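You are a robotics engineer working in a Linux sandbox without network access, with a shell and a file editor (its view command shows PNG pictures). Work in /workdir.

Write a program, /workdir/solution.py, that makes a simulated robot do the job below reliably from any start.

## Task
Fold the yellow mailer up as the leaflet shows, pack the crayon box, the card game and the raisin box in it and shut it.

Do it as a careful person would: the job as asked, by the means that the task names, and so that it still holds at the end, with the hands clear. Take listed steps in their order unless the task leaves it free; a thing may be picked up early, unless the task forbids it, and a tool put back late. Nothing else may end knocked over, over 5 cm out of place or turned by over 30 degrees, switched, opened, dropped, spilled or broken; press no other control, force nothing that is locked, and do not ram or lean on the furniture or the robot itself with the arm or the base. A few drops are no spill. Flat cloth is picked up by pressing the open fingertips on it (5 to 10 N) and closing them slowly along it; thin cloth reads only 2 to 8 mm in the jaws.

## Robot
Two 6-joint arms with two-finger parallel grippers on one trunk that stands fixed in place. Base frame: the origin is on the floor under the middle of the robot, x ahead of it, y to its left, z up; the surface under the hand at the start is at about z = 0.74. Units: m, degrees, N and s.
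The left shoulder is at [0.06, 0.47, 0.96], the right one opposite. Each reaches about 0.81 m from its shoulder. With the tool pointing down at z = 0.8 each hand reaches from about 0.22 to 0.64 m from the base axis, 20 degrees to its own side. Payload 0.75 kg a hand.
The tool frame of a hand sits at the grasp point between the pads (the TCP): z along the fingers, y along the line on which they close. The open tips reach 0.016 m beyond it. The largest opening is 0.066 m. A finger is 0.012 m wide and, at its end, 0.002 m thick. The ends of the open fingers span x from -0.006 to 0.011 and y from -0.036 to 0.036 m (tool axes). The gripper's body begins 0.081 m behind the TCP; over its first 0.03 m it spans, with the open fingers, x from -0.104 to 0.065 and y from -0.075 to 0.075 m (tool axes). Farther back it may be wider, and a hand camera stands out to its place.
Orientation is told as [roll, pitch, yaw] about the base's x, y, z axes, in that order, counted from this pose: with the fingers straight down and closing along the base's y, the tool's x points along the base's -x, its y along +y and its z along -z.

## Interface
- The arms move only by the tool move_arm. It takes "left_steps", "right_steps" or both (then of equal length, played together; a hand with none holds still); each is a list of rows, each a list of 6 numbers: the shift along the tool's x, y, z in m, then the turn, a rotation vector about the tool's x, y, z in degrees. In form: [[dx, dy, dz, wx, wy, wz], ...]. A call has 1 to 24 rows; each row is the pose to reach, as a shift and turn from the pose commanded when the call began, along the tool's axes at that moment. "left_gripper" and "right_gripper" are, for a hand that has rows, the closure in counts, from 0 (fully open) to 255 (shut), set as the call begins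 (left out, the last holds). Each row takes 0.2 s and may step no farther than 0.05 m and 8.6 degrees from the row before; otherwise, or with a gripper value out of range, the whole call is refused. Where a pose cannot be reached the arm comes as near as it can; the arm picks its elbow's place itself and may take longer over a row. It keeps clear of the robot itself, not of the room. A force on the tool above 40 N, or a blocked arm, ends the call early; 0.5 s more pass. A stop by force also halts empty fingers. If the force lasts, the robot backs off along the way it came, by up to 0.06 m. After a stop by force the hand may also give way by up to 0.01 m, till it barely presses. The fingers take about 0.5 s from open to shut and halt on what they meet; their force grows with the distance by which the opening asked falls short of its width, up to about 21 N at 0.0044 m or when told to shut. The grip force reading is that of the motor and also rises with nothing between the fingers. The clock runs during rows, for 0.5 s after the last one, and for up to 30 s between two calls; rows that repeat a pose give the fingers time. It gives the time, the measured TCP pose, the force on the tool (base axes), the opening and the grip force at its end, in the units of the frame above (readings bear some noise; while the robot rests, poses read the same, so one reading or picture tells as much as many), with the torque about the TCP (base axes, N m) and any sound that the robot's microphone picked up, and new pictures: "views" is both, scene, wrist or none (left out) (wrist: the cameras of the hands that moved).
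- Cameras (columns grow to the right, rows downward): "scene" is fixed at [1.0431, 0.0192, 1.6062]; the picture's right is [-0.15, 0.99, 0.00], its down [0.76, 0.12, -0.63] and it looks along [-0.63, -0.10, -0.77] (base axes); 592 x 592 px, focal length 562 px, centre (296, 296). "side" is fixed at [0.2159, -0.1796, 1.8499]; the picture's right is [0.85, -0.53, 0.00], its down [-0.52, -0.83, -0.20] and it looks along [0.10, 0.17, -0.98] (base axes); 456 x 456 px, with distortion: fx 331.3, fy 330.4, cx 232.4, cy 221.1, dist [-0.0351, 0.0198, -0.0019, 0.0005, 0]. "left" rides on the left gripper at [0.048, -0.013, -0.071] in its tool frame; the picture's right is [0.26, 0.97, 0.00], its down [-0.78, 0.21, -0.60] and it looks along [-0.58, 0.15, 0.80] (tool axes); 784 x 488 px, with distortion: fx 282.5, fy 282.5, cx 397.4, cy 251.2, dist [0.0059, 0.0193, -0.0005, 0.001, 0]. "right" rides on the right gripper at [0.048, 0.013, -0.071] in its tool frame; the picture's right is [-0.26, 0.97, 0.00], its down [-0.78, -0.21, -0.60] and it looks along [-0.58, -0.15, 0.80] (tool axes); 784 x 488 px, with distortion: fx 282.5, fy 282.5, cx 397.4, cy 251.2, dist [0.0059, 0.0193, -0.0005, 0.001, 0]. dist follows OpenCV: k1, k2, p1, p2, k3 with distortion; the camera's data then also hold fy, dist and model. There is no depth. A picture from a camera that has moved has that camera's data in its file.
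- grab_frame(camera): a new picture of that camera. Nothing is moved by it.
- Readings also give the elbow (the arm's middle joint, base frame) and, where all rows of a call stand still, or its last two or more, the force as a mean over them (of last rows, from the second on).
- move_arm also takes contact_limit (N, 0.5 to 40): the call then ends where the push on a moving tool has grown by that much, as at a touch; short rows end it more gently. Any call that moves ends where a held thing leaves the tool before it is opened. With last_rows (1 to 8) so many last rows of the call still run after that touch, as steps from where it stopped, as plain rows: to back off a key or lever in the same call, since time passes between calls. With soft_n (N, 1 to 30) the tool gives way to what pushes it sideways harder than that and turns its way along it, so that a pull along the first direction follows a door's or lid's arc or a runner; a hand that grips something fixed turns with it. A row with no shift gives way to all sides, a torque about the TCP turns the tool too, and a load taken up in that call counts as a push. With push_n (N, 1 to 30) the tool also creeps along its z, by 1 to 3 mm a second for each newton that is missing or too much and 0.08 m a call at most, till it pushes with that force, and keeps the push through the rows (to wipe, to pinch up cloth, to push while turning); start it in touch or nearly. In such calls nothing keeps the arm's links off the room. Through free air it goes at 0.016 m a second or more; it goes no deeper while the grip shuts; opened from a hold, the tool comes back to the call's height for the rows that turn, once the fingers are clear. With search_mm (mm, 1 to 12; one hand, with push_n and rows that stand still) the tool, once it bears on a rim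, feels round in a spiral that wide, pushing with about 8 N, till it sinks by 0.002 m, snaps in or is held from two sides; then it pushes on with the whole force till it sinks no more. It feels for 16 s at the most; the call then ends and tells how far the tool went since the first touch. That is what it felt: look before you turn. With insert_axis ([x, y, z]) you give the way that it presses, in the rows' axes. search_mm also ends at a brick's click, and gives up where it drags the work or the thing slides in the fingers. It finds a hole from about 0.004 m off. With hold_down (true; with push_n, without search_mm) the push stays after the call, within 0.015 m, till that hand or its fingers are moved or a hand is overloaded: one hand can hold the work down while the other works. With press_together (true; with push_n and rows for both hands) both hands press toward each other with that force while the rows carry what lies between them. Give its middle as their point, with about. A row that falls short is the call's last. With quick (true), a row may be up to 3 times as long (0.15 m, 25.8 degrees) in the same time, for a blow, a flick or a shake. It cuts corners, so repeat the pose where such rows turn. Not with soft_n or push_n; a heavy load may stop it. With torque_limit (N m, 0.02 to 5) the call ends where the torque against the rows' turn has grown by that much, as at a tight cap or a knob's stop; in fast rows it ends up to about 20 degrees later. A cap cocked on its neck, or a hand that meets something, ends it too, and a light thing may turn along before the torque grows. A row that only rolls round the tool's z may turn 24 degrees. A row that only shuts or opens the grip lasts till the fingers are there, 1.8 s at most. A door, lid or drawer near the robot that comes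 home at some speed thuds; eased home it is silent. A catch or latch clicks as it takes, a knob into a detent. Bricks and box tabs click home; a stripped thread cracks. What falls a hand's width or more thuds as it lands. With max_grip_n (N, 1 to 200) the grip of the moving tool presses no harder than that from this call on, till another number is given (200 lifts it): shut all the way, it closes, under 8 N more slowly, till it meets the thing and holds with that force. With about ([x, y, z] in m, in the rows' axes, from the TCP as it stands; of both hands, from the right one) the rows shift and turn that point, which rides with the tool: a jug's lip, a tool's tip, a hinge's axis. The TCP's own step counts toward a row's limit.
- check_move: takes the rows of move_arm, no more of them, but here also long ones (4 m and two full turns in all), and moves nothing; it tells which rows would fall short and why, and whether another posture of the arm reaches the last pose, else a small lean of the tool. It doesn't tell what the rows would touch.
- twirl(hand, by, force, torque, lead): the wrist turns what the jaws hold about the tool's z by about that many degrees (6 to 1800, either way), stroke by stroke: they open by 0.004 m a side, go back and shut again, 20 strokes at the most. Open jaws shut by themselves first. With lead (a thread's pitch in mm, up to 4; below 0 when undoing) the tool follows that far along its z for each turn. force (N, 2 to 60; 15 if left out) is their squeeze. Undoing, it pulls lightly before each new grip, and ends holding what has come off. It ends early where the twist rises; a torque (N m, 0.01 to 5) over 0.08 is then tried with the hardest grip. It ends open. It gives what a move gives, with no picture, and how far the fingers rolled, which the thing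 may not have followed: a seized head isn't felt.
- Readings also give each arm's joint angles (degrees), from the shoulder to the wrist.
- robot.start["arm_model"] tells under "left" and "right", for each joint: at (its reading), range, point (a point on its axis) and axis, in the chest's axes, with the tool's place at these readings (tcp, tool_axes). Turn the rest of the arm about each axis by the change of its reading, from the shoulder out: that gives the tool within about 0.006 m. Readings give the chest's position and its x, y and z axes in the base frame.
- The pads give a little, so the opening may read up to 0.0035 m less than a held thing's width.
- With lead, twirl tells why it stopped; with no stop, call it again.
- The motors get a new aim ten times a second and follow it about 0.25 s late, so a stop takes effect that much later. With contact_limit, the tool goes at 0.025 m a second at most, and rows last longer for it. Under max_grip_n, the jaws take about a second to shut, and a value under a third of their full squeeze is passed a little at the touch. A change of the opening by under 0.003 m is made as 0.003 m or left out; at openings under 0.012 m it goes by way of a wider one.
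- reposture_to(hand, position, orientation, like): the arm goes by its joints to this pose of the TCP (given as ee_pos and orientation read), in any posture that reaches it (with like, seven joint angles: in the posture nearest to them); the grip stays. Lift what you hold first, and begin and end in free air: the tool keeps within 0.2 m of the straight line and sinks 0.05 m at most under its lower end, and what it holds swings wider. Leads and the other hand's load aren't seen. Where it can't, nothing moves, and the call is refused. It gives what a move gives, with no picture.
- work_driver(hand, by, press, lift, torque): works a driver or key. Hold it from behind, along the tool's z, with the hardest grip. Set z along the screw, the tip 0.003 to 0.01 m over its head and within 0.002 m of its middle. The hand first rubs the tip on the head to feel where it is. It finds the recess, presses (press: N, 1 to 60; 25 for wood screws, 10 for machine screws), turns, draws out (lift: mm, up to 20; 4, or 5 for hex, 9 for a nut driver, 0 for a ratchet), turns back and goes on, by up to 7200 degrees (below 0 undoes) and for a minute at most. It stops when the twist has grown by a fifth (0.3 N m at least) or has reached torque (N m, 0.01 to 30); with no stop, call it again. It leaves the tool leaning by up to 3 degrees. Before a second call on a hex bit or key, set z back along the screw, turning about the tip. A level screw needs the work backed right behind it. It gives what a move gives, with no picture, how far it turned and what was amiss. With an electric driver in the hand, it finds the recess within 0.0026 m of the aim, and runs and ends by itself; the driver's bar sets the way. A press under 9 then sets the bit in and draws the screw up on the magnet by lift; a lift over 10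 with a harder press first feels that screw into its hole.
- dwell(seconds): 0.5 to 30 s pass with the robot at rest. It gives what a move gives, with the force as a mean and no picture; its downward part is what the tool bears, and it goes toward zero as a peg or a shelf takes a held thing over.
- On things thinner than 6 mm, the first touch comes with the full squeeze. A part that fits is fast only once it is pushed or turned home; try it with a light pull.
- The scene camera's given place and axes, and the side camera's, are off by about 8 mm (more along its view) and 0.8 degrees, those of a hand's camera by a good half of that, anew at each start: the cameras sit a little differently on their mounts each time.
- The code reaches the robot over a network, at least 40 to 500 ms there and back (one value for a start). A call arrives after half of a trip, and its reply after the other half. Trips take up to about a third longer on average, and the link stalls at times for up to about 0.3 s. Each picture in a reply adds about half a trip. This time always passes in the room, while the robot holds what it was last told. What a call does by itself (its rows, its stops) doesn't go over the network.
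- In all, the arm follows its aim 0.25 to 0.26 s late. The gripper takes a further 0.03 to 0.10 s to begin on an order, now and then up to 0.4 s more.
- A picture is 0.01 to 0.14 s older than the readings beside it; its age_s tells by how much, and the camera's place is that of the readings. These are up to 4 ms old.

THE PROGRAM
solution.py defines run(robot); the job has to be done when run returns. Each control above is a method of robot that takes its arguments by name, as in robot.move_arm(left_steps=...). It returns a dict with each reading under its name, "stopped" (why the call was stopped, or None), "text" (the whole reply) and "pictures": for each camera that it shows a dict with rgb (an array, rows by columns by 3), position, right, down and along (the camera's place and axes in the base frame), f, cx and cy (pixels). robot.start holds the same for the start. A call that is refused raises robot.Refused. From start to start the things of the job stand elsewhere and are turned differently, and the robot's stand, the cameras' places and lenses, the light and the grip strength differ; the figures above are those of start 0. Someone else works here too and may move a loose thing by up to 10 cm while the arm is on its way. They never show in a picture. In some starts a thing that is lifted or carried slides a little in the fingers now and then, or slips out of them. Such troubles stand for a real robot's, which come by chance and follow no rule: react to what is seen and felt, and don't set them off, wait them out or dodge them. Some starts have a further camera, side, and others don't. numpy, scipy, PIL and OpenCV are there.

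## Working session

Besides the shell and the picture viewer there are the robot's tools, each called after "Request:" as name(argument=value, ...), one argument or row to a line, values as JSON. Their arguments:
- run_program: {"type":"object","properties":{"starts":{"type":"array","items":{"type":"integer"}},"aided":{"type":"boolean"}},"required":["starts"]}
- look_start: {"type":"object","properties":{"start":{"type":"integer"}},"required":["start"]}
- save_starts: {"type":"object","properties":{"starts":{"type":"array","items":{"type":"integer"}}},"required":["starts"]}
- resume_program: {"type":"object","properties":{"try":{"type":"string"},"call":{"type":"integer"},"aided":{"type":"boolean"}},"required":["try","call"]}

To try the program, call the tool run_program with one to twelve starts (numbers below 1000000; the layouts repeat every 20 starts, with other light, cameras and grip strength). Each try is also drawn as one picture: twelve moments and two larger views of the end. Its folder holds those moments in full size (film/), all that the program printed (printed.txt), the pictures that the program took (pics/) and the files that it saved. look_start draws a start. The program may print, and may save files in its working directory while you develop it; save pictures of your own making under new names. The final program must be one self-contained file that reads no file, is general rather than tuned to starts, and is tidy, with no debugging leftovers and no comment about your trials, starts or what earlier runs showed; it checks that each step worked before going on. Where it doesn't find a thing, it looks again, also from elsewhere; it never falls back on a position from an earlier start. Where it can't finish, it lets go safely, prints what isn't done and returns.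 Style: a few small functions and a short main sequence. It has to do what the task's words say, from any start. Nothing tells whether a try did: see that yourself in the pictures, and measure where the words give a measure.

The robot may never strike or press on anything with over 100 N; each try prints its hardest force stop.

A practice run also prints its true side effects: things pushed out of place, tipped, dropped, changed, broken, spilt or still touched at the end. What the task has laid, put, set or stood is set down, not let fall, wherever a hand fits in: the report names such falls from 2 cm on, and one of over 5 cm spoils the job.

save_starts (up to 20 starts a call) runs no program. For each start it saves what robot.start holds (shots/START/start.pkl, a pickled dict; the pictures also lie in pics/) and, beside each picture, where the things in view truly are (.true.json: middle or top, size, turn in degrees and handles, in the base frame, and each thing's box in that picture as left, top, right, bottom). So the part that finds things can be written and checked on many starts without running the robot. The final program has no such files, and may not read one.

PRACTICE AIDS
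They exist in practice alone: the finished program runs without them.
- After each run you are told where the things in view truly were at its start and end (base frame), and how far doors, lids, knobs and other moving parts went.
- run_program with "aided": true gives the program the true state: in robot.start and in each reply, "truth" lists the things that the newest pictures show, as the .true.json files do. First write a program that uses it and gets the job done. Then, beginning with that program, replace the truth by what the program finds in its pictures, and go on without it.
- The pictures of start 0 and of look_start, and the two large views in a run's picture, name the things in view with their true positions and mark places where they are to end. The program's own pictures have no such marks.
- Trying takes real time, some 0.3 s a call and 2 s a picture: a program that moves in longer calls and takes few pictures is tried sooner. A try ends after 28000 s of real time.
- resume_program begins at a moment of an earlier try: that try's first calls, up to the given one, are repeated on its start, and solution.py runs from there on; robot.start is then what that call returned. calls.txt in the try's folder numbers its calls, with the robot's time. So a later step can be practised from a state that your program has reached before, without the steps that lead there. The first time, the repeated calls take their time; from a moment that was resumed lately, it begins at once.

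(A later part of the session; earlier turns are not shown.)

```bash
cd /workdir/src; cat p3_vision.py t_items.py
```

```text
# ---------------------------------------------------------------- seeing the mailer

CELL = 0.005
CELLS = np.stack(np.meshgrid(np.arange(-0.1, 0.9, CELL), np.arange(-0.7, 0.7, CELL), [TABLE + 0.003],
                             indexing='ij'), -1)[:, :, 0]
# Likely errors of a camera's mount (mm, degrees) and, for a hand's camera, of the arm's joints.
HAND_CAMERA_ERROR = np.array([4, 4, 4, 0.5, 0.5, 0.5, 0.5, 0.3, 0.3, 1.5, 1.5, 1.5])
FIXED_CAMERA_ERROR = np.array([8, 8, 12, 0.8, 0.8, 0.8])


def cell_of(points):
    index = np.round((np.asarray(points)[..., :2] - CELLS[0, 0, :2]) / CELL).astype(int)
    return tuple(np.moveaxis(np.clip(index, 0, np.array(CELLS.shape[:2]) - 1), -1, 0))


def grown(cells, margin):
    size = 2 * round(margin / CELL) + 1
    return cv2.dilate(cells.astype('f4'), cv2.getStructuringElement(cv2.MORPH_ELLIPSE, (size, size)))


def blank_cells(x, y, yaw):
    return panel_at((CELLS - [x, y, 0]) @ rot('z', yaw)) >= 0


def sample(image, pixels):
    return map_coordinates(image, [pixels[..., 1], pixels[..., 0]], order=1)


def is_card(yellow, light, limit=0.17):
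    return yellow > limit * (light + 30)


class View:
    """An undistorted picture with its camera."""

    def __init__(self, name, picture, joints, errors):
        self.name, self.joints = name, joints
        self.lens = np.array([[picture['f'], 0, picture['cx'] - 0.5],
                              [0, picture.get('fy', picture['f']), picture['cy'] - 0.5], [0, 0, 1]])
        rgb = cv2.undistort(np.ascontiguousarray(picture['rgb']), self.lens,
                            np.array(picture.get('dist', [0] * 5), float))
        self.rgb = cv2.GaussianBlur(rgb.astype('f4'), (0, 0), 0.7)
        self.yellow, self.light = self.rgb[..., :2].min(-1) - self.rgb[..., 2], self.rgb.sum(-1)
        U, _, V = np.linalg.svd(np.array([picture['right'], picture['down'], picture['along']]).T)
        self.told = pose(picture['position'], U @ V)
        self.correct(errors)

    def correct(self, errors):
        error = errors[self.name]
        self.camera = self.told @ pose(error[:3] / 1e3, from_rotvec(error[3:6]))
        if self.joints is not None:
            read, true = fk(self.name, self.joints), fk(self.name, self.joints + error[6:])
            self.camera = true @ inv(read) @ self.camera
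        self.eye, self.axes = self.camera[:3, 3], self.camera[:3, :3]

    def project(self, points):
        seen = (points - self.eye) @ self.axes @ self.lens.T
        return seen[..., :2] / np.maximum(seen[..., 2:], 1e-3)

    def rays(self, pixels):
        return np.c_[pixels, np.ones(len(pixels))] @ np.linalg.inv(self.lens).T @ self.axes.T

    def shows(self, points):
        pixels, corner = self.project(points), np.array(self.light.shape[::-1]) - 5
        ahead = (points - self.eye) @ self.axes[:, 2] > 0.03
        return ahead & (pixels > 5).all(-1) & (pixels < corner).all(-1)

    def evidence(self):
        """1 where the picture shows card, -1 where it plainly does not, 0 where it is too dark."""
        card = is_card(self.yellow, self.light)
        bare = ~card & (self.light > (0.75 * np.median(self.light[card]) if card.any() else 200))
        return card.astype('f4') - bare


def meets_card(view, frames, pixels):
    rays, met = view.rays(pixels), np.zeros(len(pixels), bool)
    for i, T in enumerate(frames.values()):
        eye, ray = apply(inv(T), view.eye), rays @ T[:3, :3]
        far = -eye[2] / (ray[:, 2] + 1e-12)
        met |= (far > 0) & (panel_at(eye + far[:, None] * ray) == i)
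    return met


def yellow_end(view, pixels, normals, reach):
    """How many pixels along these normals the yellow ends, and where such an end is found."""
    half = np.ceil(1.5 * reach.max(initial=0)) + 6
    along = np.arange(-half, half + 0.1, 0.5)
    lines = pixels[:, None] + along[None, :, None] * normals[:, None]
    yellow, light = sample(view.yellow, lines), sample(view.light, lines)
    along, fall, reach = along[7:-7], yellow[:, 5:-9] - yellow[:, 9:-5], reach[:, None]
    ends = (is_card(yellow, light)[:, :-14] & ~is_card(yellow, light, 0.12)[:, 14:]
            & (light[:, 14:] > 0.55 * light[:, :-14]) & (fall > 8) & (np.abs(along) < 1.5 * reach))
    best = along[np.argmax(fall * ends * np.exp(-0.5 * (along / reach)**2), 1)]
    weight = np.maximum(fall, 0)**2 * (np.abs(along - best[:, None]) < 1.6)
    return (weight * along).sum(1) / (weight.sum(1) + 1e-9), ends.any(1)


def outline_misses(view, frames, reach):
    """Points of the model's silhouette, their normals, misses (mm), pixels per mm and panels."""
    T = np.array(list(frames.values()))[EDGE_PANEL]
    points = np.einsum('nij,nj->ni', T[:, :3, :3], EDGE_POINT) + T[:, :3, 3]
    outward, up = np.einsum('nij,nj->ni', T[:, :3, :3], EDGE_OUTWARD), T[:, :3, 2]
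    normals = np.cross(np.cross(up, outward), points - view.eye)
    normals *= (np.sign((normals * outward).sum(1)) / np.linalg.norm(normals, axis=1))[:, None]
    points = points + up * HALF_CARD * np.sign((normals * up).sum(1))[:, None]
    pixels, across = view.project(points), normals @ view.axes[:, :2]
    across /= np.linalg.norm(across, axis=1)[:, None] + 1e-12
    scale = ((view.project(points + normals / 1e3) - pixels) * across).sum(1)
    i = np.flatnonzero(view.shows(points))
    for beyond in (0, reach / 2):
        i = i[~meets_card(view, frames, pixels[i] + (3 + beyond * scale[i, None]) * across[i])]
    miss, found = yellow_end(view, pixels[i], across[i], np.clip(reach * scale[i], 2.5, 28))
    i = i[found]
    return points[i], normals[i], miss[found] / scale[i], scale[i], EDGE_PANEL[i]


def fit_outline(views, box, spread, errors, tune=(), reaches=(12, 8, 5, 3, 3)):
    """Fits the entries of box named in spread, and the errors of the cameras named in tune."""
    box, keys = dict(box), list(spread)
    start, units = np.array([box[k] for k in keys]), [1e-3 if len(k) == 1 else 1 for k in keys]
    ends = np.cumsum([len(keys)] + [len(errors[camera]) for camera in tune])
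    slots = {camera: slice(*ends[i:i + 2]) for i, camera in enumerate(tune)}
    prior = np.concatenate([list(spread.values())] + [
        HAND_CAMERA_ERROR if camera in HANDS else FIXED_CAMERA_ERROR for camera in tune])**-2.0
    change = np.concatenate([np.zeros(len(keys))] + [errors[camera] for camera in tune])
    for reach in reaches:
        frames, hinges = panel_frames(box)
        normal, pull = np.diag(prior), -prior * change
        for view in views:
            view.correct(errors)
            points, normals, miss, scale, panel = outline_misses(view, frames, reach)
            of_box, of_camera = outline_slopes(view, frames, hinges, points, normals, panel)
            slopes = np.zeros((len(points), len(change)))
            slopes[:, :len(keys)] = np.transpose([of_box[k] for k in keys])
            if view.name in tune:
                slopes[:, slots[view.name]] = of_camera
            noise = (0.6 / scale)**2 + 0.36 + (reach / 6)**2
            weight = 0.2 / (noise + miss**2 / 2.25)
            shake = of_camera[:, :6]  # each picture has a small error of its own
            own = shake.T * weight @ shake + np.diag(np.repeat([0.4, 0.08], 3)**-2)
            weighted = slopes.T * weight
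            weighted -= weighted @ shake @ np.linalg.solve(own, shake.T * weight)
            normal, pull = normal + weighted @ slopes, pull + weighted @ miss
        change = change + np.linalg.solve(normal, pull)
        box.update(zip(keys, start + change[:len(keys)] * units))
        errors.update({camera: change[slot] for camera, slot in slots.items()})
    return box


def outline_slopes(view, frames, hinges, points, normals, panel):
    """How far silhouette points move (mm) per mm or degree of the mailer and of the camera."""
    def turned(axis, point):
        return (np.cross(axis, points - point) * normals).sum(1) * np.radians(1e3)

    of_box = {crease: turned(*hinges[crease]) * CARRIES[crease][panel] for crease in CREASES}
    of_box.update(zip('xyz', normals.T), yaw=turned([0, 0, 1], frames['base'][:3, 3]))
    pivots = [(axis, view.eye) for axis in view.axes.T]
    if view.joints is not None:
        _, joint_points, joint_axes = chain(view.name, view.joints)
        pivots += zip(joint_axes, joint_points)
    return of_box, -np.column_stack([normals @ view.axes] + [turned(*pivot) for pivot in pivots])


def match_silhouette(views, box, choices):
    """Of the choices for each entry of box, those whose silhouette covers the yellow best."""
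    maps, box, start = [view.evidence()[::2, ::2] for view in views], dict(box), box
    total = sum((evidence > 0).sum() for evidence in maps) + 1

    def score(key, value):
        frames, sum_ = panel_frames({**box, key: value})[0], 0
        corners = [apply(T, CORNERS[name]) for name, T in frames.items()]
        for view, evidence in zip(views, maps):
            shape = np.zeros(evidence.shape, 'u1')
            for outline in corners:
                cv2.fillPoly(shape, [np.clip(view.project(outline) * 4, -2e4, 2e4).astype('i4')],
                             1, shift=3)
            sum_ += evidence[shape > 0].sum()
        return sum_ / total - 0.008 * abs(value - start[key]) / np.ptp(choices[key])

    for key in list(choices) * 2:
        box[key] = max([box[key], *choices[key]], key=lambda value: score(key, value))
    return box


def votes_from_above(views, images):
    """The mean of what the pictures that have a say tell about each cell of the table."""
    votes = np.array([sample(image, view.project(CELLS)) * view.shows(CELLS)
                      for view, image in zip(views, images)])
    return (votes.sum(0) / np.maximum(np.abs(votes).sum(0), 1)).astype('f4')


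def find_blank(views):
    """Where the flat blank lies, or None."""
    votes, best = votes_from_above(views, [view.evidence() for view in views]), (0.3, None)
    offsets = np.moveaxis(np.mgrid[-62:63, -62:63], 0, -1) * CELL
    for yaw in range(-270, 90, 4):
        shape = (panel_at(offsets @ rot('z', yaw)[:2, :2]) >= 0).astype('f4')
        pattern = (2 * shape - grown(shape, 0.02)) / shape.sum()
        score = cv2.filter2D(votes, -1, pattern, borderType=cv2.BORDER_CONSTANT)
        if score.max() > best[0]:
            best = score.max(), flat_blank(*CELLS.reshape(-1, 3)[score.argmax(), :2], yaw)
    return best[1]


def find_leaflet(views):
    """The cells that the leaflet covers, told by its being as bright in blue as the card in red."""
    images = []
    for view in views:
        card = is_card(view.yellow, view.light)
        red = np.median(view.rgb[card][:, 0]) if card.any() else 255
        pale = view.rgb.min(-1) / red
        images.append((pale > 0.9) * 1.0 - ((pale > 0.45) & (pale < 0.8) & ~card))
    white = ((votes_from_above(views, images) > 0.3) & (CELLS[..., 0] > 0.45)).astype('u1')
    white = cv2.morphologyEx(white, cv2.MORPH_CLOSE, np.ones((3, 3)))
    cells = np.zeros_like(white)
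    for outline in cv2.findContours(white, cv2.RETR_EXTERNAL, cv2.CHAIN_APPROX_SIMPLE)[0]:
        if cv2.contourArea(outline) * CELL**2 > 0.012:
            cv2.fillConvexPoly(cells, cv2.convexHull(outline), 1)
    return cells > 0


# ---------------------------------------------------------------- seeing the cartons

Carton = namedtuple('Carton', 'size hue')
CARTONS = {'crayon box': Carton((0.092, 0.050, 0.017), 122),
           'card game': Carton((0.085, 0.054, 0.018), 218),
           'raisin box': Carton((0.062, 0.044, 0.018), 357)}
COMPASS = unit(np.arange(0, 360, 12))


def carton_corners(name, place):
    return apply(place, np.array(list(product((-0.5, 0.5), (-0.5, 0.5), (0, 1)))) * CARTONS[name].size)


def carton_cells(name, place):
    return (np.abs(apply(inv(place), CELLS)[..., :2]) < np.array(CARTONS[name].size[:2]) / 2).all(-1)


def coloured_patches(view, hue):
    hsv = cv2.cvtColor(view.rgb, cv2.COLOR_RGB2HSV)
    tinted = ((np.abs(wrap(hsv[..., 0] - hue)) < 22) & (hsv[..., 1] > 0.33)
              & (hsv[..., 1] * hsv[..., 2] > 13)).astype('u1')
    tinted = cv2.morphologyEx(tinted, cv2.MORPH_CLOSE, np.ones((5, 5)))
    outlines = cv2.findContours(tinted, cv2.RETR_EXTERNAL, cv2.CHAIN_APPROX_SIMPLE)[0]
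    return [hull[:, 0] for hull in map(cv2.convexHull, outlines) if cv2.contourArea(hull) > 80]


def fit_carton(view, name, patch, floor):
    """How badly (mm) a carton lying at this height fits a patch, and its place."""
    ray = view.rays([(patch.min(0) + patch.max(0)) / 2])[0]
    middle = view.eye + ray * (floor + 0.01 - view.eye[2]) / min(ray[2], -1e-3)
    scale = view.lens[0, 0] / ((middle - view.eye) @ view.axes[:, 2]) / 1e3
    if not (0.15 < middle[0] < 0.72 and abs(middle[1]) < 0.62 and 30 < np.ptp(patch, axis=0).max() / scale < 200):
        return np.inf, None
    extent = (patch @ COMPASS).max(0)

    def place(guess):
        return pose([guess[0] / 1e3, guess[1] / 1e3, floor], rot('z', guess[2]))

    def misses(guess):
        return ((view.project(carton_corners(name, place(guess))) @ COMPASS).max(0) - extent) / scale

    best = min((least_squares(misses, np.r_[middle[:2] * 1e3, yaw], max_nfev=25)
                for yaw in (10, 70, 130)), key=lambda fit: fit.cost)
    return np.sqrt(np.mean(best.fun**2)) + 1 / scale, place(best.x)


def find_carton(views, name, floor, tolerance):
    """The place of a carton (the middle of its underside, x along its length), or None."""
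    fits = [fit_carton(view, name, patch, floor)
            for view in views for patch in coloured_patches(view, CARTONS[name].hue)]
    return min(fits + [(tolerance, None)], key=lambda fit: fit[0])[1]


for f in ('p1_arm','p2_model','p3_vision'): exec(open('/workdir/src/%s.py'%f).read())
import pickle,time
T=pickle.load(open('../dev/truth.pkl','rb')); E={c:np.zeros(12 if c in HANDS else 6) for c in HANDS+('scene','side')}
for s in range(20):
    r=pickle.load(open('../shots/%d/start.pkl'%s,'rb')); V=[View(c,p,None,E) for c,p in r['pictures'].items()]; out=[]
    for n in CARTONS:
        o=[]
        for v in V:
            for p in coloured_patches(v,CARTONS[n].hue):
                c,P=fit_carton(v,n,p,.74)
                if c<9: o.append((c,v.name[:2],np.hypot(*(P[:2,3]-T[s][n]['centre'][:2]))*1e3,wrap(np.degrees(np.arctan2(P[1,0],P[0,0]))-T[s][n]['yaw'],180)))
        o.sort(); bad=[x for x in o if x[2]>45]
        out.append((' %.1f %s d%.0f a%.0f'%o[0] if o else ' none')+(' BAD%.1f'%bad[0][0] if bad else ''))
    print(s,'|'.join(out))
```

```bash
cd /workdir/dev; cat bot.py steps.py fold.py
```

```text
STIFF=np.array([50,265,227,10,37,10.])
ACROSS=np.array([[0,1,0],[1,0,0],[0,0,-1.]])
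class Trouble(Exception): pass
class Bot:
    KEEP=('n','cmd','want','bias','dirn','grip','cal','box','mem','load')
    def __init__(s,robot,resume=None):
        s.robot=robot; s.r=robot.start; s.log=[]; s.n=0; s.cal=new_cal(); s.box=None; s.mem={}
        s.cmd={h:pose(np.array(s.r[h+'_ee_pos'])+[0,0,0.003],DOWN) for h in HANDS}
        s.want={h:s.q(h) for h in HANDS}
        s.bias={h:np.array([0,-0.75,0.5,-0.2*SIDE[h],0.55,0.2*SIDE[h]]) for h in HANDS}
        s.dirn={h:np.zeros(6) for h in HANDS}; s.load={h:np.zeros(3) for h in HANDS}
        s.grip={h:0.066 for h in HANDS}
        if resume:
            s.log=[x for x in pickle.load(open('/workdir/runs/%s/log.pkl'%resume[0],'rb')) if x['n']<=resume[1]][-1:]
            for k in s.KEEP: setattr(s,k,copy.deepcopy(s.log[-1][k]))
            s.r={**s.log[-1]['r'],**s.r}
    def call(s,name,**kw):
        r=getattr(s.robot,name)(**kw); s.n+=1; s.r={**s.r,**r}
        return r
    def note(s,tag=''):
        r={k:v for k,v in s.r.items() if k not in('text','arm_model')}
        if s.log and s.log[-1]['n']==s.n: s.log.pop()
        s.log.append(dict(copy.deepcopy({k:getattr(s,k) for k in s.KEEP}),tag=tag,r=r))
    def save(s): pickle.dump(s.log,open('log.pkl','wb'))
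    def q(s,h): return read_joints(s.r,h)
    def true(s,h,q): return fk(h,q+s.cal[h][6:])
    def at(s,h): return s.true(h,s.q(h))
    def goal(s,h): return s.true(h,s.want[h])
    def solve(s,h,T,near=None):
        off=s.cal[h][6:]; q=ik(h,T) if near is None else ik_near(h,T,near+off)
        if q is None or np.any(q-off<LIM[:,0]+2) or np.any(q-off>LIM[:,1]-2): raise Trouble('the %s hand cannot reach %s %s'%(h,T[:3,3],q))
        return q-off
    def leg(s,h,q,T,t,swing):
        if swing: return q+(s.solve(h,T)-q)*t[:,None]
        A=s.true(h,q); out=[]
        for k in t: q=s.solve(h,lerp(A,T,k),q); out.append(q)
        return np.array(out)
    def move(s,ways,grip=None,step=0.03,turn=5.5,hold=0,free=False,swing=False,push=None,views=None,tag='',**kw):
        ways={h:(w if isinstance(w,list) else [w]) for h,w in ways.items()}; path={h:[s.want[h]] for h in ways}
        for i in range(max([len(w) for w in ways.values()],default=0)):
            to={h:w[min(i,len(w)-1)] for h,w in ways.items()}
            n=max(span(s.true(h,path[h][-1]),to[h],step,turn) for h in ways)
            if swing: n=max([n]+[int(np.abs(s.solve(h,to[h])-path[h][-1]).max()/turn)+1 for h in ways])
            for h in ways: path[h]+=list(s.leg(h,path[h][-1],to[h],np.arange(1,n+1)/n,swing))
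        rows={h:[] for h in ways}; dirs={h:[] for h in ways}
        for h in ways:
            path[h]+=path[h][-1:]*hold; d=s.dirn[h]; F0=s.load[h]; F1=s.load[h]=np.array((push or {}).get(h,(0,0,0)),float)
            if np.abs(np.diff(path[h],axis=0)).max()>40: raise Trouble('the %s wrist would flip'%h)
            if free: path[h][0]=s.q(h)
            for k,(p,q) in enumerate(zip(path[h],path[h][1:])):
                d=np.clip(d+(q-p)/0.08,-1,1); F=F0+(F1-F0)*min(1,(k+1)/2)
                give=np.degrees(jac(h,q).T@np.r_[F,np.cross(fk(h,q)[:3,2]*.016,F)]/STIFF)
                d=np.where(np.abs(q-p)<.02,np.clip(d+give/.08,-1,1),d)
                rows[h].append(fk(h,q-s.bias[h]-sag(h,q)+PLAY*d+give)); dirs[h].append(d)
        N=max([len(r) for r in rows.values()],default=1+hold)
        for h in grip or {}: rows.setdefault(h,[s.cmd[h]]*N)
        todo=[]; last=s.cmd
        for k in range(N):
            n=max(span(last[h],rows[h][k],.049,8.5) for h in rows)
            todo+=[({h:lerp(last[h],rows[h][k],(j+1)/n) for h in rows},k) for j in range(n)]; last=todo[-1][0]
        i=-24
        while i+24<len(todo):
            i+=24; a=dict(kw); part=todo[i:i+24]; end=i+24>=len(todo)
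            for h in rows:
                a[h+'_steps']=[[float(x) for x in np.r_[D[:3,3],rotvec(D[:3,:3])]] for D in (inv(s.cmd[h])@T[h] for T,_ in part)]
                if i==0 and h in (grip or {}): s.grip[h]=grip[h]; a[h+'_gripper']=counts(grip[h])
            if views and end: a['views']=views
            r=s.call('move_arm',**a); T,k=part[-1]; s.cmd.update(T)
            for h in ways: s.want[h]=path[h][k+1]; s.dirn[h]=dirs[h][k]
            if 'short' in r['text'] or r['stopped']: print('TEXT',s.n,r['stopped'],[l for l in r['text'].split('\n') if 'short' in l])
            if 'left the tool' in (r['stopped'] or ''):
                for h in HANDS: s.cmd[h]=read_pose(s.r,h)
                i+=min(int(r['stopped'].split()[3]),len(part))-25; grip=None; s.note(tag); continue
            if r['stopped'] or 'short' in r['text']:
                for h in HANDS if r['stopped'] else rows: s.cmd[h]=read_pose(s.r,h); s.want[h]=s.q(h); s.load[h]=np.zeros(3)
                s.note(tag); raise Trouble('a move was stopped: %s'%r['stopped'])
            if free and end:
                for h in ways: s.bias[h]=s.bias[h]+0.6*np.clip(s.q(h)-s.want[h],-1,1)*(np.abs(s.dirn[h])>.99)
            s.note(tag)
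        return r
    def grab(s,*cams):
        out=[]
        for c in cams: out+=views_of({**s.r,**s.call('grab_frame',camera=c)}); s.note()
        return out
    def frame(s): return pose([s.box['x'],s.box['y'],s.box['z']-.0015],rot('z',s.box['yaw']))
    def tip(s,h,p,lean=0,back=0,turn=0,finger=0,head=0,on='base',**folds):
        """pose with a fingertip at p (mm in the flat blank) riding on a panel, as told for the right hand and mirrored for the left"""
        m=-SIDE[h]; R=np.diag([m,1,1])@rot('z',head)@rot('x',back)@rot('y',lean)@rot('z',turn)@ACROSS@np.diag([1,m,1])
        F=frames({**s.box,**{crease(h,k):a for k,a in folds.items()}})[0][crease(h,on)]
        return F@tip_at((np.array(p)*[m,1,1]-[0,0,1.5])/1e3,R,(.004,m*finger/1e3,.016))
    def where(s,h,finger=0): return apply(inv(s.frame())@s.at(h),[.004,-SIDE[h]*finger/1e3,.016])*[-SIDE[h]*1e3,1e3,1e3]
    def lag(s,h): return s.frame()[:3,:3].T@(s.at(h)-s.goal(h))[:3,3]*[-SIDE[h]*1e3,1e3,1e3]
    def force(s,h,F): return s.frame()[:3,:3]@(np.array(F)*[-SIDE[h],1,1])
def span(A,B,step,turn): return max(1,int(np.ceil(max(np.linalg.norm(A[:3,3]-B[:3,3])/step,np.linalg.norm(rotvec(A[:3,:3].T@B[:3,:3]))/turn)-1e-6)))
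def read_joints(r,h):
    q=read_q(r,h); p=ik_near(h,read_pose(r,h),q)
    return q if p is None or np.abs(p-q).max()>1.5 else p
def crease(h,name): name=name.replace('_wall','').replace('_',' '); return name if name in PANELS else h+' '+name
def side_pose(h,x,y,z,head,lean,roll):
    """a pose told for the right hand, mirrored for the left"""
    m=-SIDE[h]; return pose([x,m*y,z],aim(m*head,lean,m*roll))
LOOK=(.33,-.2,.92,80,25,75)
SURVEY=[(.33,-.25,.95,85,28,-30),(.42,-.14,.84,110,40,0),(.30,-.14,.84,30,10,-100),(.42,-.17,.85,120,45,90),(.30,-.15,.84,85,30,90),
        (.29,-.15,.87,10,20,-20),(.36,-.14,.84,60,5,130),LOOK]
def both(spec): return {h:side_pose(h,*spec) for h in HANDS}
def fly(b,ways,**kw): return b.move(ways,swing=True,free=True,step=.045,turn=8,**kw)
def survey(b):
    views=[]
    for spec in SURVEY: views+=views_of(fly(b,both(spec),hold=1,views='wrist'))
    fixed=b.grab(*[c for c in ('scene','side') if c in b.robot.start['pictures']])
    b.box=find_blank(views+fixed,b.cal)
    b.box=fit(views+fixed,b.box,dict(x=20,y=20,z=2,yaw=5),b.cal,HANDS+tuple(v.name for v in fixed),(30,20,12,8,5,3,3))
    b.note()
def look_flat(b):
    views=views_of(fly(b,both(LOOK),hold=1,views='wrist'))
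    b.box=fit(views,dict(find_blank(views,b.cal),z=b.box['z']),dict(x=20,y=20,yaw=5),b.cal); b.note()
def shoulder(h): return np.array([.06,.47*SIDE[h],.96])
def pressing(h,p,lean=15):
    d=p-shoulder(h); return tip_at(p,aim(np.degrees(np.arctan2(d[1],d[0])),lean,-90*SIDE[h]))
def wrap(a): return (a+180)%360-180
def raised(T,dz): return pose([0,0,dz])@T
def slide(b,x,y,yaw,P=None):
    """drags the flat blank towards this place with a fingertip of each hand"""
    turn=wrap(yaw-b.box['yaw']); A=b.frame(); inner=cv2.erode((LABEL>=0).astype('u1'),np.ones((35,35)))
    uv=np.argwhere(inner[::15,::15])[:,::-1]*15-300; P=np.c_[uv,np.full(len(uv),3)]/1e3 if P is None else P
    for part in np.array([1,.75,.5,.3])*min(1,55/max(abs(turn),1)):
        way=[pose(A[:3,3]+t*np.array([x-A[0,3],y-A[1,3],0]),rot('z',b.box['yaw']+t*turn)) for t in np.linspace(0,part,5)]
        Q=np.array([apply(T,P) for T in way]); cost={}
        for h in HANDS:
            far=np.linalg.norm((Q-shoulder(h))[...,:2],axis=-1).max(0)
            cost[h]=((Q[...,:2]-[.33,.15*SIDE[h]])**2).sum(-1).max(0)+(far>.58)+(Q[...,0].min(0)<.255)+(Q[...,0].max(0)>.48)
        total=cost['left'][:,None]+cost['right']+((Q[:,:,None,1]-Q[:,None,:,1]).min(0)<.17)
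        if total.min()<1: break
    else: raise Trouble('the blank is out of reach')
    tracks={h:Q[:,k] for h,k in zip(HANDS,np.unravel_index(total.argmin(),total.shape))}
    ways={h:[pressing(h,p) for p in tracks[h]] for h in HANDS}
    fly(b,{h:raised(ways[h][0],.025) for h in HANDS},grip={h:0 for h in HANDS})
    b.move({h:raised(ways[h][0],-.003) for h in HANDS},step=.012,hold=1)
    print('touch',[((b.at(h)-ways[h][0])[:3,3]*1e3).round(1) for h in HANDS])
    pull={h:tracks[h][-1]-tracks[h][0] for h in HANDS}
    b.move({h:[raised(T,-.001) for T in ways[h][1:]] for h in HANDS},step=.02,hold=1,push={h:1.5*pull[h]/(np.linalg.norm(pull[h])+.005)+[0,0,-4] for h in HANDS})
    print('lag',[((b.at(h)-ways[h][-1])[:3,3]*1e3).round(1) for h in HANDS],'aim',way[-1][:2,3],b.box['yaw']+part*turn)
    b.move({h:[b.at(h),raised(b.at(h),.03)] for h in HANDS},step=.015)
def square(b,x,y):
    for _ in range(8):
        if np.hypot(b.box['x']-x,b.box['y']-y)<.01 and abs(wrap(b.box['yaw']+90))<3: return
        slide(b,x,y,-90); look_flat(b); print(fmt(b.box),'true',fmt(true_box(b)))
    raise Trouble('the blank would not be squared up')
PRESS=11
def other(h): return HANDS[h=='left']
def cs(a): return np.array([np.cos(np.radians(a)),np.sin(np.radians(a))])
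def hold(b,h,u,v,lean=15,back=0,turn=0):
    T=b.tip(h,(u,v,3),lean,back,turn)
    fly(b,{h:raised(T,.12)},grip={h:0})
    b.move({h:[raised(T,.02),raised(T,.005),raised(T,-.0015)]},hold=1)
    b.move({h:b.at(h)},hold=1,push={h:(0,0,-PRESS)})
def let_go(b,h,dz=.05): b.move({h:[b.at(h),raised(b.at(h),dz)]},step=.02)
def work(b,h,path,force=(0,0,0),**kw):
    """moves one hand with this push, which the holding hand answers"""
    k=other(h); F=b.force(h,force)
    return b.move({h:path,k:b.goal(k)},push={h:F,k:(-F[0],-F[1],-PRESS)},**kw)
def finger_at(b,h,hinge,out,gap=60,side=0):
    """pose of an open hand whose outer fingertip is r out from a crease and z up, leaning outward"""
    def at(r,z,lean=18):
        p=np.r_[np.add(hinge,np.multiply(r,out)),z]
        return b.tip(h,p,lean,0,180,-gap/2) if out[0] else b.tip(h,p,side,lean,-90,gap/2)
    return at
def edge_arc(b,h,hinge,out,length,lean):
    """sets a fingertip on the table against a flap's edge; gives the poses that follow the edge up"""
    at=finger_at(b,h,hinge,out)
    b.move({h:at(length+7,15,lean)},free=True)
    b.move({h:at(length+7,-1.5,lean)},step=.012,hold=1)
    z=b.lag(h)[2]-1.5; arc=lambda *angles,off=0:[at(*(length*cs(a)+[off,z]),lean) for a in angles]
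    work(b,h,arc(0),-3.2*np.r_[out,1],step=.004,hold=1)
    return arc
def pry(b,h,hinge,out,length,stiff=0,top=48):
    """starts a flat flap by the friction of one finger on its edge"""
    inward=-np.r_[out,0]
    fly(b,{h:finger_at(b,h,hinge,out)(length+7,100)},grip={h:.06})
    for wait in stiff or ():
        arc=edge_arc(b,h,hinge,out,length,7)
        work(b,h,arc(5,10,14),3.2*inward,step=.004,hold=1)
        if wait: b.call('dwell',seconds=wait)
        work(b,h,arc(9,3),3.2*inward,step=.004,hold=1)
        work(b,h,arc(3,off=7),step=.004); b.grab('side'); print('rest',true_box(b)['front']); use_truth(b)
    arc=edge_arc(b,h,hinge,out,length,14 if stiff else 8)
    work(b,h,arc(8,16,24),3.2*inward,step=.004); rep(b,'  24')
    work(b,h,arc(*np.arange(top,30,-12)[::-1]),2*inward,step=.015); rep(b,'  pried')
    work(b,h,arc(top,off=length*(cs(top/2)[0]-cs(top)[0])+14),step=.015)
def swing(b,h,hinge,out,length,start,end,force,lean=25,bend=0,over=18,wait=0,gap=60,side=0):
    """turns a started flap on, with its edge lying on the leaning finger"""
    at=finger_at(b,h,hinge,out); over=min(over,(length*cs(start)[1]-2)/cs(lean)[0])
    tip=lambda a:length*cs(a)-over*cs(max(90-lean,a+bend))+1.5*cs(a-90)+[0,1.5]
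    b.move({h:[at(length+bend+8,30,lean),at(length+bend+4,3,lean)]},step=.02)
    b.move({h:at(*tip(start),lean)},step=.008,hold=1); grip=None
    for part in np.array_split(np.arange(end,start,-12)[::-1],3):
        a=part[-1]; work(b,h,[at(*tip(a),lean) for a in part],force*np.r_[-cs(a)[1]*np.array(out),cs(a)[0]],grip=grip,step=.012,hold=1); rep(b,'  swung%d'%a)
        at=finger_at(b,h,hinge,out,gap,side); grip={h:gap/1e3}
    if wait: b.call('dwell',seconds=wait)
    work(b,h,[at(*tip(a),lean) for a in np.arange(end-12,end/2-22,-12)],step=.006)
    let_go(b,h,.06)
def ear_grip(b,h,wall,ear,slant,turn=0,at=(129,86)): return b.tip(h,(*at,1.5),90,0,turn,0,slant,'back_ear',back_wall=wall,back_ear=ear)
def pinch(b,h):
    b.move({},grip={h:0},hold=2); print('pinch',b.r[h+'_width'],b.r[h+'_finger_force'])
def fold_front(b,h):
    pry(b,h,(20,-56.5),(0,-1),64.5,(0,)); rep(b,'rest'); use_truth(b)
    swing(b,h,(60,-56.5),(0,-1),64.5,b.box['front'],138,2.5,15,wait=30,gap=30,side=20)
def fold_front_ear(b,h,end=155):
    at=lambda a,wall=85:b.tip(h,(131,-100,1.5),0,90,90+max(0,-8-a),on='front_ear',front_ear=a,front=wall)
    start=b.box[h+' front ear']; T=at(start,b.box['front'])
    fly(b,{h:raised(T,.07)},grip={h:.04}); b.move({h:T},step=.02); pinch(b,h)
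    b.move({h:[at(a) for a in np.linspace(start,end,12)]},turn=8,hold=1); rep(b,'  twisted')
    b.call('dwell',seconds=30)
    b.move({h:[at(a) for a in np.linspace(end,88,5)]},turn=8,hold=1); rep(b,'  88')
    b.move({},grip={h:.03},hold=2); let_go(b,h,.06)
def fold_back_ear(b,h):
    pry(b,h,(94.8,85),(1,0),52.2); rep(b,'rest'); use_truth(b)
    swing(b,h,(94.8,85),(1,0),52.2,b.box[h+' back ear'],166,1.5,25,over=14)
def raise_back(b,h):
    """turns the back wall up by its ear and keeps it there a while, so that the lid stays off the table"""
    crank=lambda *angles:[ear_grip(b,h,a,85,43,180) for a in angles]
    fly(b,{h:raised(ear_grip(b,h,0,85,25,180),.05)},grip={h:.04})
    b.move({h:crank(0)},step=.015,hold=1); pinch(b,h)
    b.move({h:crank(14,28,42,55,68,80,90)},step=.01,hold=1,push={h:(0,0,-2)}); rep(b,'92')
    b.call('dwell',seconds=30)
    b.move({h:crank(75,60,46)},step=.012)
    b.move({},grip={h:.03},hold=2)
    b.move({h:b.at(h)@pose([0,0,-.05])})
def push_out(b,x):
    P=np.array([(u,-10,3) for u in (-150,150)])/1e3
    slide(b,x,0,-90,P)
HIGH=(.36,-.2,.96,80,25,75)
def peek(b,tag):
    fly(b,both(HIGH),hold=1); rep(b,tag,('side','scene','left','right')); use_truth(b)
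```

```bash
cd /workdir/dev; cat roll.py pack.py shut.py dbg.py e1.py e_roll.py mk; cat chk.py
```

```text
def back_crank(b,h): return lambda a,slant=53:ear_grip(b,h,a,88,slant,0,(119,99))
def stand_back(b,h,end=83):
    """turns the back wall nearly upright by its ear"""
    grip=back_crank(b,h); a0=b.box['back']
    fly(b,{h:raised(grip(a0,35),.05)},grip={h:.04})
    b.move({h:grip(a0,50)},step=.015,hold=1); pinch(b,h)
    b.move({h:[grip(a) for a in np.linspace(a0,end,5)[1:]]},step=.01,hold=1,push={h:(0,0,-3)}); rep(b,'stood',('side','scene'))
def snd(r): return [l for l in r['text'].split('\n') if 'ound' in l or 'click' in l]
def wall_pose(b,h): return lambda u,z,lean=32,gap=0:b.tip(h,(u,-12,z),lean,20,180,gap/2)
def pusher(b,h,down):
    def go(way,F,tag,**kw):
        k=other(h); f=b.force(h,F)
        r=b.move({h:way,k:b.goal(k)},push={h:f,k:(-f[0],-f[1],-down)},hold=1,**kw); rep(b,tag+str(snd(r)))
    return go
def raise_side(b,h,down):
    at=wall_pose(b,h); go=pusher(b,h,down)
    fly(b,{h:at(250,60)},grip={h:0})
    go([at(240,13),at(205,13),at(186,16)],(-.7,0,0),'under',step=.012)
    go([at(172,30),at(157,50)],(-1.2,0,.5),'35',step=.008)
    go([at(140,65),at(118,77),at(105,81)],(-1.3,0,0),'85',step=.008)
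def iron_top(b,h,down):
    go=pusher(b,h,down); at=lambda u,z,lean=72:b.tip(h,(u,-8,z),lean,12,180)
    go([at(98,80,50),at(90,78,65)],(-2,0,-.5),'over',step=.006,turn=3)
    go([at(85,74)],(-3,0,-3),'over2',step=.004)
    go([at(81,70)],(-4,0,-8),'iron',step=.003)
    go([at(76,69)],(-4,0,-12),'iron2',step=.003); print(b.where(h))
    b.call('dwell',seconds=30)
    go([at(84,80),at(110,84,60),at(150,80,50),at(170,85,50)],(0,0,0),'rest',step=.008)
def wrap_side(b,h,down):
    go=pusher(b,h,down); at=lambda u,z,lean,gap:b.tip(h,(u,-12,z),lean,12+8*(lean<30),180,-gap/2)
    go([at(185,60,50,50),at(160,40,50,50)],(0,0,0),'set',grip={h:.05},step=.015)
    go([at(138,42,50,50),at(119,52,50,50),at(101,55,50,50)],(-1.5,0,0),'up',step=.008)
    go([at(101,50,32,34)],(-1.5,0,-.5),'32',grip={h:.034},step=.004,turn=3)
    go([at(101,42,22,28),at(101,36,12,28)],(-.5,0,-1),'12',turn=2,grip={h:.028})
    go([at(101,30,0,28),at(101,22,0,28)],(0,0,-1),'0',turn=3,step=.006)
    go([at(99.5,22,0,9)],(0,0,-2),'shut',grip={h:0},step=.005,max_grip_n=200)
def drop_tabs(b,h):
    at=wall_pose(b,h)
    b.move({h:b.goal(h)},grip={h:0},hold=3,max_grip_n=4)
    r=b.move({h:at(90.5,12,0,9)},step=.002,hold=2,push={h:(0,0,-6)}); rep(b,'down'+str(snd(r)),('side','scene'))
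def leave_wall(b,h):
    at=wall_pose(b,h); b.move({h:[at(85,20,0,20),at(85,90,0,20)]},grip={h:.02},max_grip_n=200,step=.015); rep(b,'out',('side','scene'))
SIZE={'crayon box':(92,50,17),'card game':(85,54,18),'raisin box':(62,44,18)}
TILT=17
def holding(x,y,z,yaw,tilt=TILT):
    """the hand's pose round a carton that lies at this place, its length along the tool's x"""
    return tip_at((x,y,z+.007),rot('z',yaw-90)@rot('x',tilt)@ACROSS,(.0025,0,.016))
def seat(b,u,v,z): return holding(*apply(b.frame(),np.array([u,v,z])/1e3),b.box['yaw']+90)
def take(b,h,name,item):
    z=b.box['z']-.0015; options=[holding(item['x'],item['y'],z,item['yaw']+a) for a in (0,180)]
    options=[T for T in options if reachable(h,T) and reachable(h,raised(T,.1))]
    T=min(options,key=lambda T:abs(ik(h,T)[5]))
    fly(b,{h:raised(T,.1)},grip={h:.066}); b.move({h:raised(T,.03)},hold=1,free=True); rep(b,'above',(h,))
    b.move({h:T},step=.012,hold=1)
    b.move({},grip={h:0},hold=5,max_grip_n=8); print('width',b.r[h+'_width'],b.r[h+'_finger_force'])
    b.move({h:raised(T,.09)},step=.02,hold=1); print('width',b.r[h+'_width'],b.r[h+'_finger_force']); rep(b,'lifted',(h,))
def put(b,h,name,u,z):
    s=-SIDE[h]
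    fly(b,{h:seat(b,s*210,-20,90)})
    b.move({h:[seat(b,u,-15,85),seat(b,u,2,75)]},hold=1,free=True); rep(b,'over',(h,'side'))
    b.move({h:[seat(b,u,4,z+12),seat(b,u,4,z-2)]},step=.012,hold=1); rep(b,'down',(h,'side'))
    b.move({},grip={h:SIZE[name][1]/1e3+.007},hold=3)
    b.move({h:[seat(b,u,4,z+30),seat(b,u,-5,85),seat(b,s*190,-20,110)]},step=.025); rep(b,'left',('side',))
    t=truth(b.r).get(name); print(t and (apply(inv(b.frame()),t['centre'])*1e3,t['yaw'],t['tilt']))
def true_item(b,name):
    for c in ('side','scene','left','right'):
        b.grab(c); t=truth(b.r).get(name)
        if t: return dict(x=t['centre'][0]+b.mem['shift']['x'],y=t['centre'][1]+b.mem['shift']['y'],yaw=t['yaw'])
def spot(b,h,p,on,**folds): return apply(inv(b.frame())@b.tip(h,p,on=on,**folds),[.004,0,.016])*[-SIDE[h]*1e3,1e3,1e3]
def front_way(b,h): return [b.tip(h,p,25,back,-90) for p,back in (((170,-85,110),10),((10,-75,90),15),((-15,-57,76),15),((-15,-57,60),10),((-15,-57,44),2))]
def steady(b,h):
    """holds the tray by its front wall"""
    way=front_way(b,h)
    fly(b,{h:way[0]},grip={h:.024},max_grip_n=200); b.move({h:way[1:3]},free=True)
    b.move({h:way[3:]},step=.012,hold=1); pinch(b,h)
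    b.move({h:b.at(h)},hold=1,push={h:(0,0,-6)}); print('steady',b.where(h))
def unsteady(b,h):
    b.move({h:b.at(h)},grip={h:.024},hold=2); b.move({h:front_way(b,h)[-2::-1]},step=.02)
def crease_tuck(b,h,end=115):
    at=lambda a,back=0:b.tip(h,(55,250,1.5),90,0,0,0,25,'tuck',tuck=a,lid=0)@pose([0,0,-back/1e3])
    fly(b,{h:at(0,80)},grip={h:.03},max_grip_n=200); b.move({h:at(0)},step=.02,hold=1); pinch(b,h)
    for part in np.array_split(np.linspace(0,end,10)[1:],3):
        b.move({h:[at(a) for a in part]},turn=6,hold=1,push={h:(0,0,-1)}); rep(b,'tuck%d'%part[-1],('side','scene'))
    b.call('dwell',seconds=30)
    b.move({h:[at(a) for a in np.linspace(end,60,5)]},turn=6,hold=1)
    b.move({},grip={h:.016},hold=2); b.move({h:at(60,90)}); rep(b,'tuck rest',('side','scene'))
def wing_push(b,h): return lambda a,off=2,r=44,give=8:b.tip(h,spot(b,h,(87+r,178,-off),'wing',wing=a,lid=give*cs(a)[0]),65,0,90,head=22-.27*a)
def crease_wing(b,h,end=160):
    at=wing_push(b,h); go=pusher(b,h,6)
    fly(b,{h:at(0,0,110,0)},grip={h:0}); b.move({h:[at(0,18,75,0),at(0,12,44,0)]},free=True)
    for part in np.array_split(np.linspace(0,end,13)[1:],6):
        go([at(a) for a in part],1.7*np.r_[cs(-90-part.mean()),0],'wing%d'%part[-1],step=.01)
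    b.call('dwell',seconds=30)
    go([at(a,give=0) for a in np.linspace(end,70,7)],(0,0,0),'back',step=.008)
    b.move({h:at(70,70,44,0)}); rep(b,'wing rest',('side','scene'))
def fork(b,h,lid,tuck,tilt,gap,off=0):
    """the open hand over the lid's corner, its front fingertip on the tuck flap"""
    return b.tip(h,spot(b,h,(10,272,-off),'tuck',lid=lid,tuck=tuck),28,tilt,-90,gap/2)@pose([.009,0,0])
def shut_lid(b,h):
    def go(way,F,tag,**kw):
        r=b.move({h:way},push={h:b.force(h,F)},hold=1,**kw); rep(b,tag+str(snd(r)),('side','scene'))
    fly(b,{h:pose([0,.15*SIDE[h],.02])@fork(b,h,0,55,5,60,18)},grip={h:.06}); b.move({h:fork(b,h,0,55,5,60,18)},free=True)
    go([fork(b,h,0,55,2,60),fork(b,h,7,68,-3,60)],(0,0,-2),'68',step=.008)
    go([fork(b,h,10,90,-9,60)],(0,0,-2.8),'90',step=.008)
    go([fork(b,h,12,110,-15,60)],(0,0,-2.8),'110',step=.008)
    go([fork(b,h,12,110,-15,46)],(0,0,-2.8),'clamp',grip={h:.046},step=.01); use_truth(b)
    for lid in (30,45,55,61): go([fork(b,h,lid,110,lid-27,46)],(0,.3,-1.5),'lid%d'%lid,step=.008); use_truth(b)
    press=lambda lid,tilt:b.tip(h,spot(b,h,(10,196,0),'lid',lid=lid),28,tilt,-90,-23)@pose([.009,0,0])
    go([press(66,15)],(0,-.5,-1.5),'off',step=.008)
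    go([press(78,5)],(0,0,-3),'78',step=.008)
    go([press(90,-5)],(0,0,-6),'90',step=.006)
    go([press(90,-5)],(0,0,-12),'home')
    let_go(b,h,.08); rep(b,'end',('side','scene'))
import copy
QUIET=[]
def truth(r): return {x['name'].replace('yellow mailer ',''):x for x in (r.get('truth') or [])}
SHORT={'front':'front wall','back':'back wall','lid':'lid','tuck':'tuck flap'}
for _h in HANDS:
    SHORT.update({_h+' '+a:_h+' '+b for a,b in (('front ear','front ear'),('back ear','back ear'),('wing','lid wing'),('outer','outer wall'),('top','wall top'),('inner','inner wall'))})
def abbr(n): return ''.join(w[0] for w in n.split()).upper() if ' ' in n else n
def true_box(b):
    T=truth(b.r); out={n:T[k]['now'] for n,k in SHORT.items() if k in T}
    if 'yellow mailer' in T: m=T['yellow mailer']; out.update(x=m['centre'][0],y=m['centre'][1],yaw=m['yaw'],tilt=m['tilt'])
    return out
def fmt(t): return ' '.join('%s=%.0f'%(abbr(n),t[n]) for n in CREASES if abs(t.get(n,0))>.6 and abbr(n) not in QUIET)+' | %.0f %.0f %.0f t%s'%(t.get('x',0)*1e3,t.get('y',0)*1e3,t.get('yaw',0),t.get('tilt',''))
def rep(b,tag,cams=('side',)):
    b.grab(*cams)
    print(b.n,tag,fmt(true_box(b)),' '.join('%s%s'%(h[0],b.lag(h).round(0).astype(int)) for h in HANDS))
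def use_truth(b):
    t={**b.mem.get('seen',{}),**true_box(b)}; t.pop('tilt',0); o=b.mem.setdefault('shift',{k:b.box[k]-t[k] for k in ('x','y')})
    b.box.update(t); b.box['x']+=o['x']; b.box['y']+=o['y']; b.note()
from scipy.spatial import cKDTree
def _box(x,y,z,d=8):
    g=np.stack(np.meshgrid(*[np.linspace(a,b,max(2,int((b-a)/d)+1)) for a,b in (x,y,z)]),-1).reshape(-1,3)
    return g[(np.isclose(g,[x[0],y[0],z[0]])|np.isclose(g,[x[1],y[1],z[1]])).any(1)]
def hand_parts(h,w):
    w=w*500; f=[]
    for z in np.arange(-14,-81,-6):
        a=min(6+.38*(16-z),27); t=min(2+.31*(16-z),24)
        f+=[(x,s*(w+y),z) for x in np.linspace(-a,a,6) for y in (0,t/2,t) for s in (1,-1)]
    P={'fing':np.array(f),'rail':_box((-35,35),(-75,75),(-111,-81)),'d405':_box((-104,-35),(-23,23),(-125,-81)),
       'cam':_box((32,65),(-13*SIDE[h]-15,-13*SIDE[h]+15),(-95,-64)),'wrist':_box((-35,35),(-35,35),(-235,-111),12)}
    return {k:v/1e3 for k,v in P.items()}
_G=np.argwhere(LABEL[::4,::4]>=0)[:,::-1]*4; _GL=LABEL[_G[:,1],_G[:,0]]
def clear(poses,grips,box,lim=10):
    F,_=frames(box); C=np.zeros((len(_G),3))
    for i,T in enumerate(F.values()): C[_GL==i]=apply(T,np.c_[(_G[_GL==i]-300)/1e3,np.zeros((_GL==i).sum())])
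    tree=cKDTree(C); names=list(PANELS); out=[]; W={h:{k:apply(T,v) for k,v in hand_parts(h,grips[h]).items()} for h,T in poses.items()}
    for h in W:
        for k,P in W[h].items():
            d,i=tree.query(P); j=d.argmin()
            if d[j]*1e3<lim and (k!='fing' or d[j]<.004): out.append('%s.%s~%s:%.0f'%(h[0],k,abbr(names[_GL[i[j]]]),d[j]*1e3))
            if k!='fing' and P[:,2].min()<.765: out.append('%s.%s~table:%.0f'%(h[0],k,P[:,2].min()*1e3-740))
            d=np.hypot(np.maximum(P[:,0]-.175,0),np.maximum(P[:,2]-.833,0)).min()*1e3
            if d<lim: out.append('%s.%s~plate:%.0f'%(h[0],k,d))
            d=(P[:,2]-.75-np.clip(P[:,0]-.56,-1,.3)*.9)[P[:,0]>.55]
            if len(d) and d.min()<.01: out.append('%s.%s~board'%(h[0],k))
    if len(W)==2:
        d=cKDTree(np.vstack(list(W['left'].values()))).query(np.vstack(list(W['right'].values())))[0].min()*1e3
        if d<30: out.append('hands:%.0f'%d)
    return ' '.join(out)
def rep(b,tag,cams=('side',)):
    t={}
    for c in cams: b.grab(c); t.update(true_box(b))
    b.mem['seen']=t; box={**b.box,**{k:v for k,v in t.items() if k in CREASES}}
    print(b.n,tag,fmt(t),' '.join('%s%s'%(h[0],b.lag(h).round(0).astype(int)) for h in HANDS),clear({h:b.at(h) for h in HANDS},b.grip,box))
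def run(robot):
    b=Bot(robot,('065_start16',528)); QUIET.extend('LFE LBE RFE RBE LO LT LI RO RT RI'.split())
    try:
        shut_lid(b,'left'); b.call('dwell',seconds=10); peek(b,'final')
    finally: b.save()
HIGH=(.36,-.2,.96,80,25,75)
def peek(b,tag):
    fly(b,both(HIGH),hold=1); rep(b,tag,('side','scene','left','right')); use_truth(b)
def run(robot):
    b=Bot(robot,('029_start16',204))
    try:
        hold(b,'left',50,-15,0,20,40); rep(b,'held'); use_truth(b)
        stand_back(b); use_truth(b); span_walls(b); use_truth(b); roll(b,'right'); rep(b,'rolled')
        let_go(b,'left',.1); peek(b,'all')
    finally: b.save()
#!/bin/bash
cd /workdir/dev && cat kin.py vis.py find.py bot.py dbg.py steps.py fold.py roll.py pack.py shut.py "$@" > ../solution.py
exec(open('/workdir/dev/lib.py').read())
class Fake:
    def __init__(s,run,n): s.start=[x for x in pickle.load(open('/workdir/runs/%s/log.pkl'%run,'rb')) if x['n']<=n][-1]['r']
def load(run,n): return Bot(Fake(run,n),(run,n))
def show(b,poses,grips,**ang):
    box={**b.box,**{k.replace('_',' '):v for k,v in ang.items()}}
    print({h[0]:(None if ik(h,T) is None else ik(h,T).round(0)) for h,T in poses.items()},clear(poses,grips,box,12))
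def card_tree(box):
    F,_=frames(box); C=np.zeros((len(_G),3))
    for i,T in enumerate(F.values()): C[_GL==i]=apply(T,np.c_[(_G[_GL==i]-300)/1e3,np.zeros((_GL==i).sum())])
    return cKDTree(C)
def cloud(h,T,w,skip=0):
    P=np.vstack(list(hand_parts(h,w).values())); return apply(T,P[P[:,2]<-skip])
def room(P):
    d=np.hypot(np.maximum(P[:,0]-.175,0),np.maximum(P[:,2]-.833,0)).min()
    return min(d,((P[:,2]-.75-(P[:,0]-.56)*.9)*.74+(P[:,0]<.55)).min())
def B(b,**ang): return {**b.box,**{k.replace('_',' '):v for k,v in ang.items()}}
def best_holder(b,h,cases,us=(0,20,40,60,75),vs=(-40,-20,0,20,40),leans=(0,15,30),backs=(-10,0,10,20),turns=range(-180,180,20),n=4):
    """cases: (box, other hand's pose, its opening)"""
    trees=[card_tree(c[0]) for c in cases]; oth=cKDTree(np.vstack([cloud(other(h),c[1],c[2]) for c in cases])); out=[]
    P0=np.vstack(list(hand_parts(h,0).values())); P0=P0[P0[:,2]<-.02][::3]; C=cKDTree(np.vstack([t.data for t in trees]))
    for u in us:
     for v in vs:
      for l in leans:
       for k in backs:
        for t in turns:
            T=b.tip(h,(u,v,3),l,k,t); q=ik(h,T)
            if q is None or (q<LIM[:,0]+12).any() or (q>LIM[:,1]-12).any() or q[4]<15: continue
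            P=apply(T,P0); s=(room(P)*1e3,C.query(P,distance_upper_bound=.04)[0].min()*1e3,oth.query(P,distance_upper_bound=.06)[0].min()*1e3-10)
            out.append((min(s)-.1*(l+abs(k))-.05*u,(u,v,l,k,t),np.round(s),q.round(0)))
    out.sort(key=lambda x:-x[0])
    for o in out[:n]: print(*o[1:])
_P0={k:(lambda P:P[P[:,2]<-.02][::2])(np.vstack(list(hand_parts(k,0).values()))) for k in HANDS}
def holders(b,k,cases,us,vs,leans=(0,10,20),backs=(0,10,20),turns=range(-180,180,20),n=6,extra=()):
    C=cKDTree(np.vstack([card_tree(c[0]).data for c in cases])); O=cKDTree(np.vstack([cloud(other(k),c[1],c[2]) for c in cases])); res=[]
    def score(hp):
        H=b.tip(k,(*hp[:2],3),*hp[2:]); q=ik(k,H)
        if q is None or (q<LIM[:,0]+12).any() or (q>LIM[:,1]-12).any() or q[4]<15: return None
        P=apply(H,_P0[k]); return np.array((room(P)*1e3,C.query(P,distance_upper_bound=.04)[0].min()*1e3,O.query(P,distance_upper_bound=.06)[0].min()*1e3-10)),q
    for hp in [(u,v,l,kk,t) for u in us for v in vs for l in leans for kk in backs for t in turns]:
        s=score(hp)
        if s is not None: res.append((s[0].min(),hp,s[0].round(),s[1].round()))
    res.sort(key=lambda x:-x[0])
    for r in res[:n]: print(*r[1:])
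    for hp in extra: print('  ',hp,score(hp))
def near(h,T,w,box,skip=(),lim=14):
    """nearest panels to the whole hand, fingertips included"""
    F,_=frames(box); names=list(PANELS); w2=w*500
    tips=np.array([(x+4*(z>0),s*(w2+y),z) for z in np.arange(16,-14,-4) for x in np.linspace(-1,1,5)*(6+.38*(16-z)) for y in (0,2+.31*(16-z)) for s in (1,-1)])/1e3
    parts=dict(hand_parts(h,w),tips=tips); out=[]
    for i,(n,Tp) in enumerate(F.items()):
        if abbr(n) in skip: continue
        tree=cKDTree(apply(Tp,np.c_[(_G[_GL==i]-300)/1e3,np.zeros((_GL==i).sum())])) if (_GL==i).any() else None
        if tree is None: continue
        d,k=min((tree.query(apply(T,P))[0].min()*1e3-1.5,k) for k,P in parts.items())
        if d<lim: out.append('%s~%s:%.0f'%(k,abbr(n),d))
    q=ik(h,T); return ('NO IK' if q is None else str(q.round().astype(int)))+' room %.0f '%(room(cloud(h,T,w))*1e3)+' '.join(out)
```

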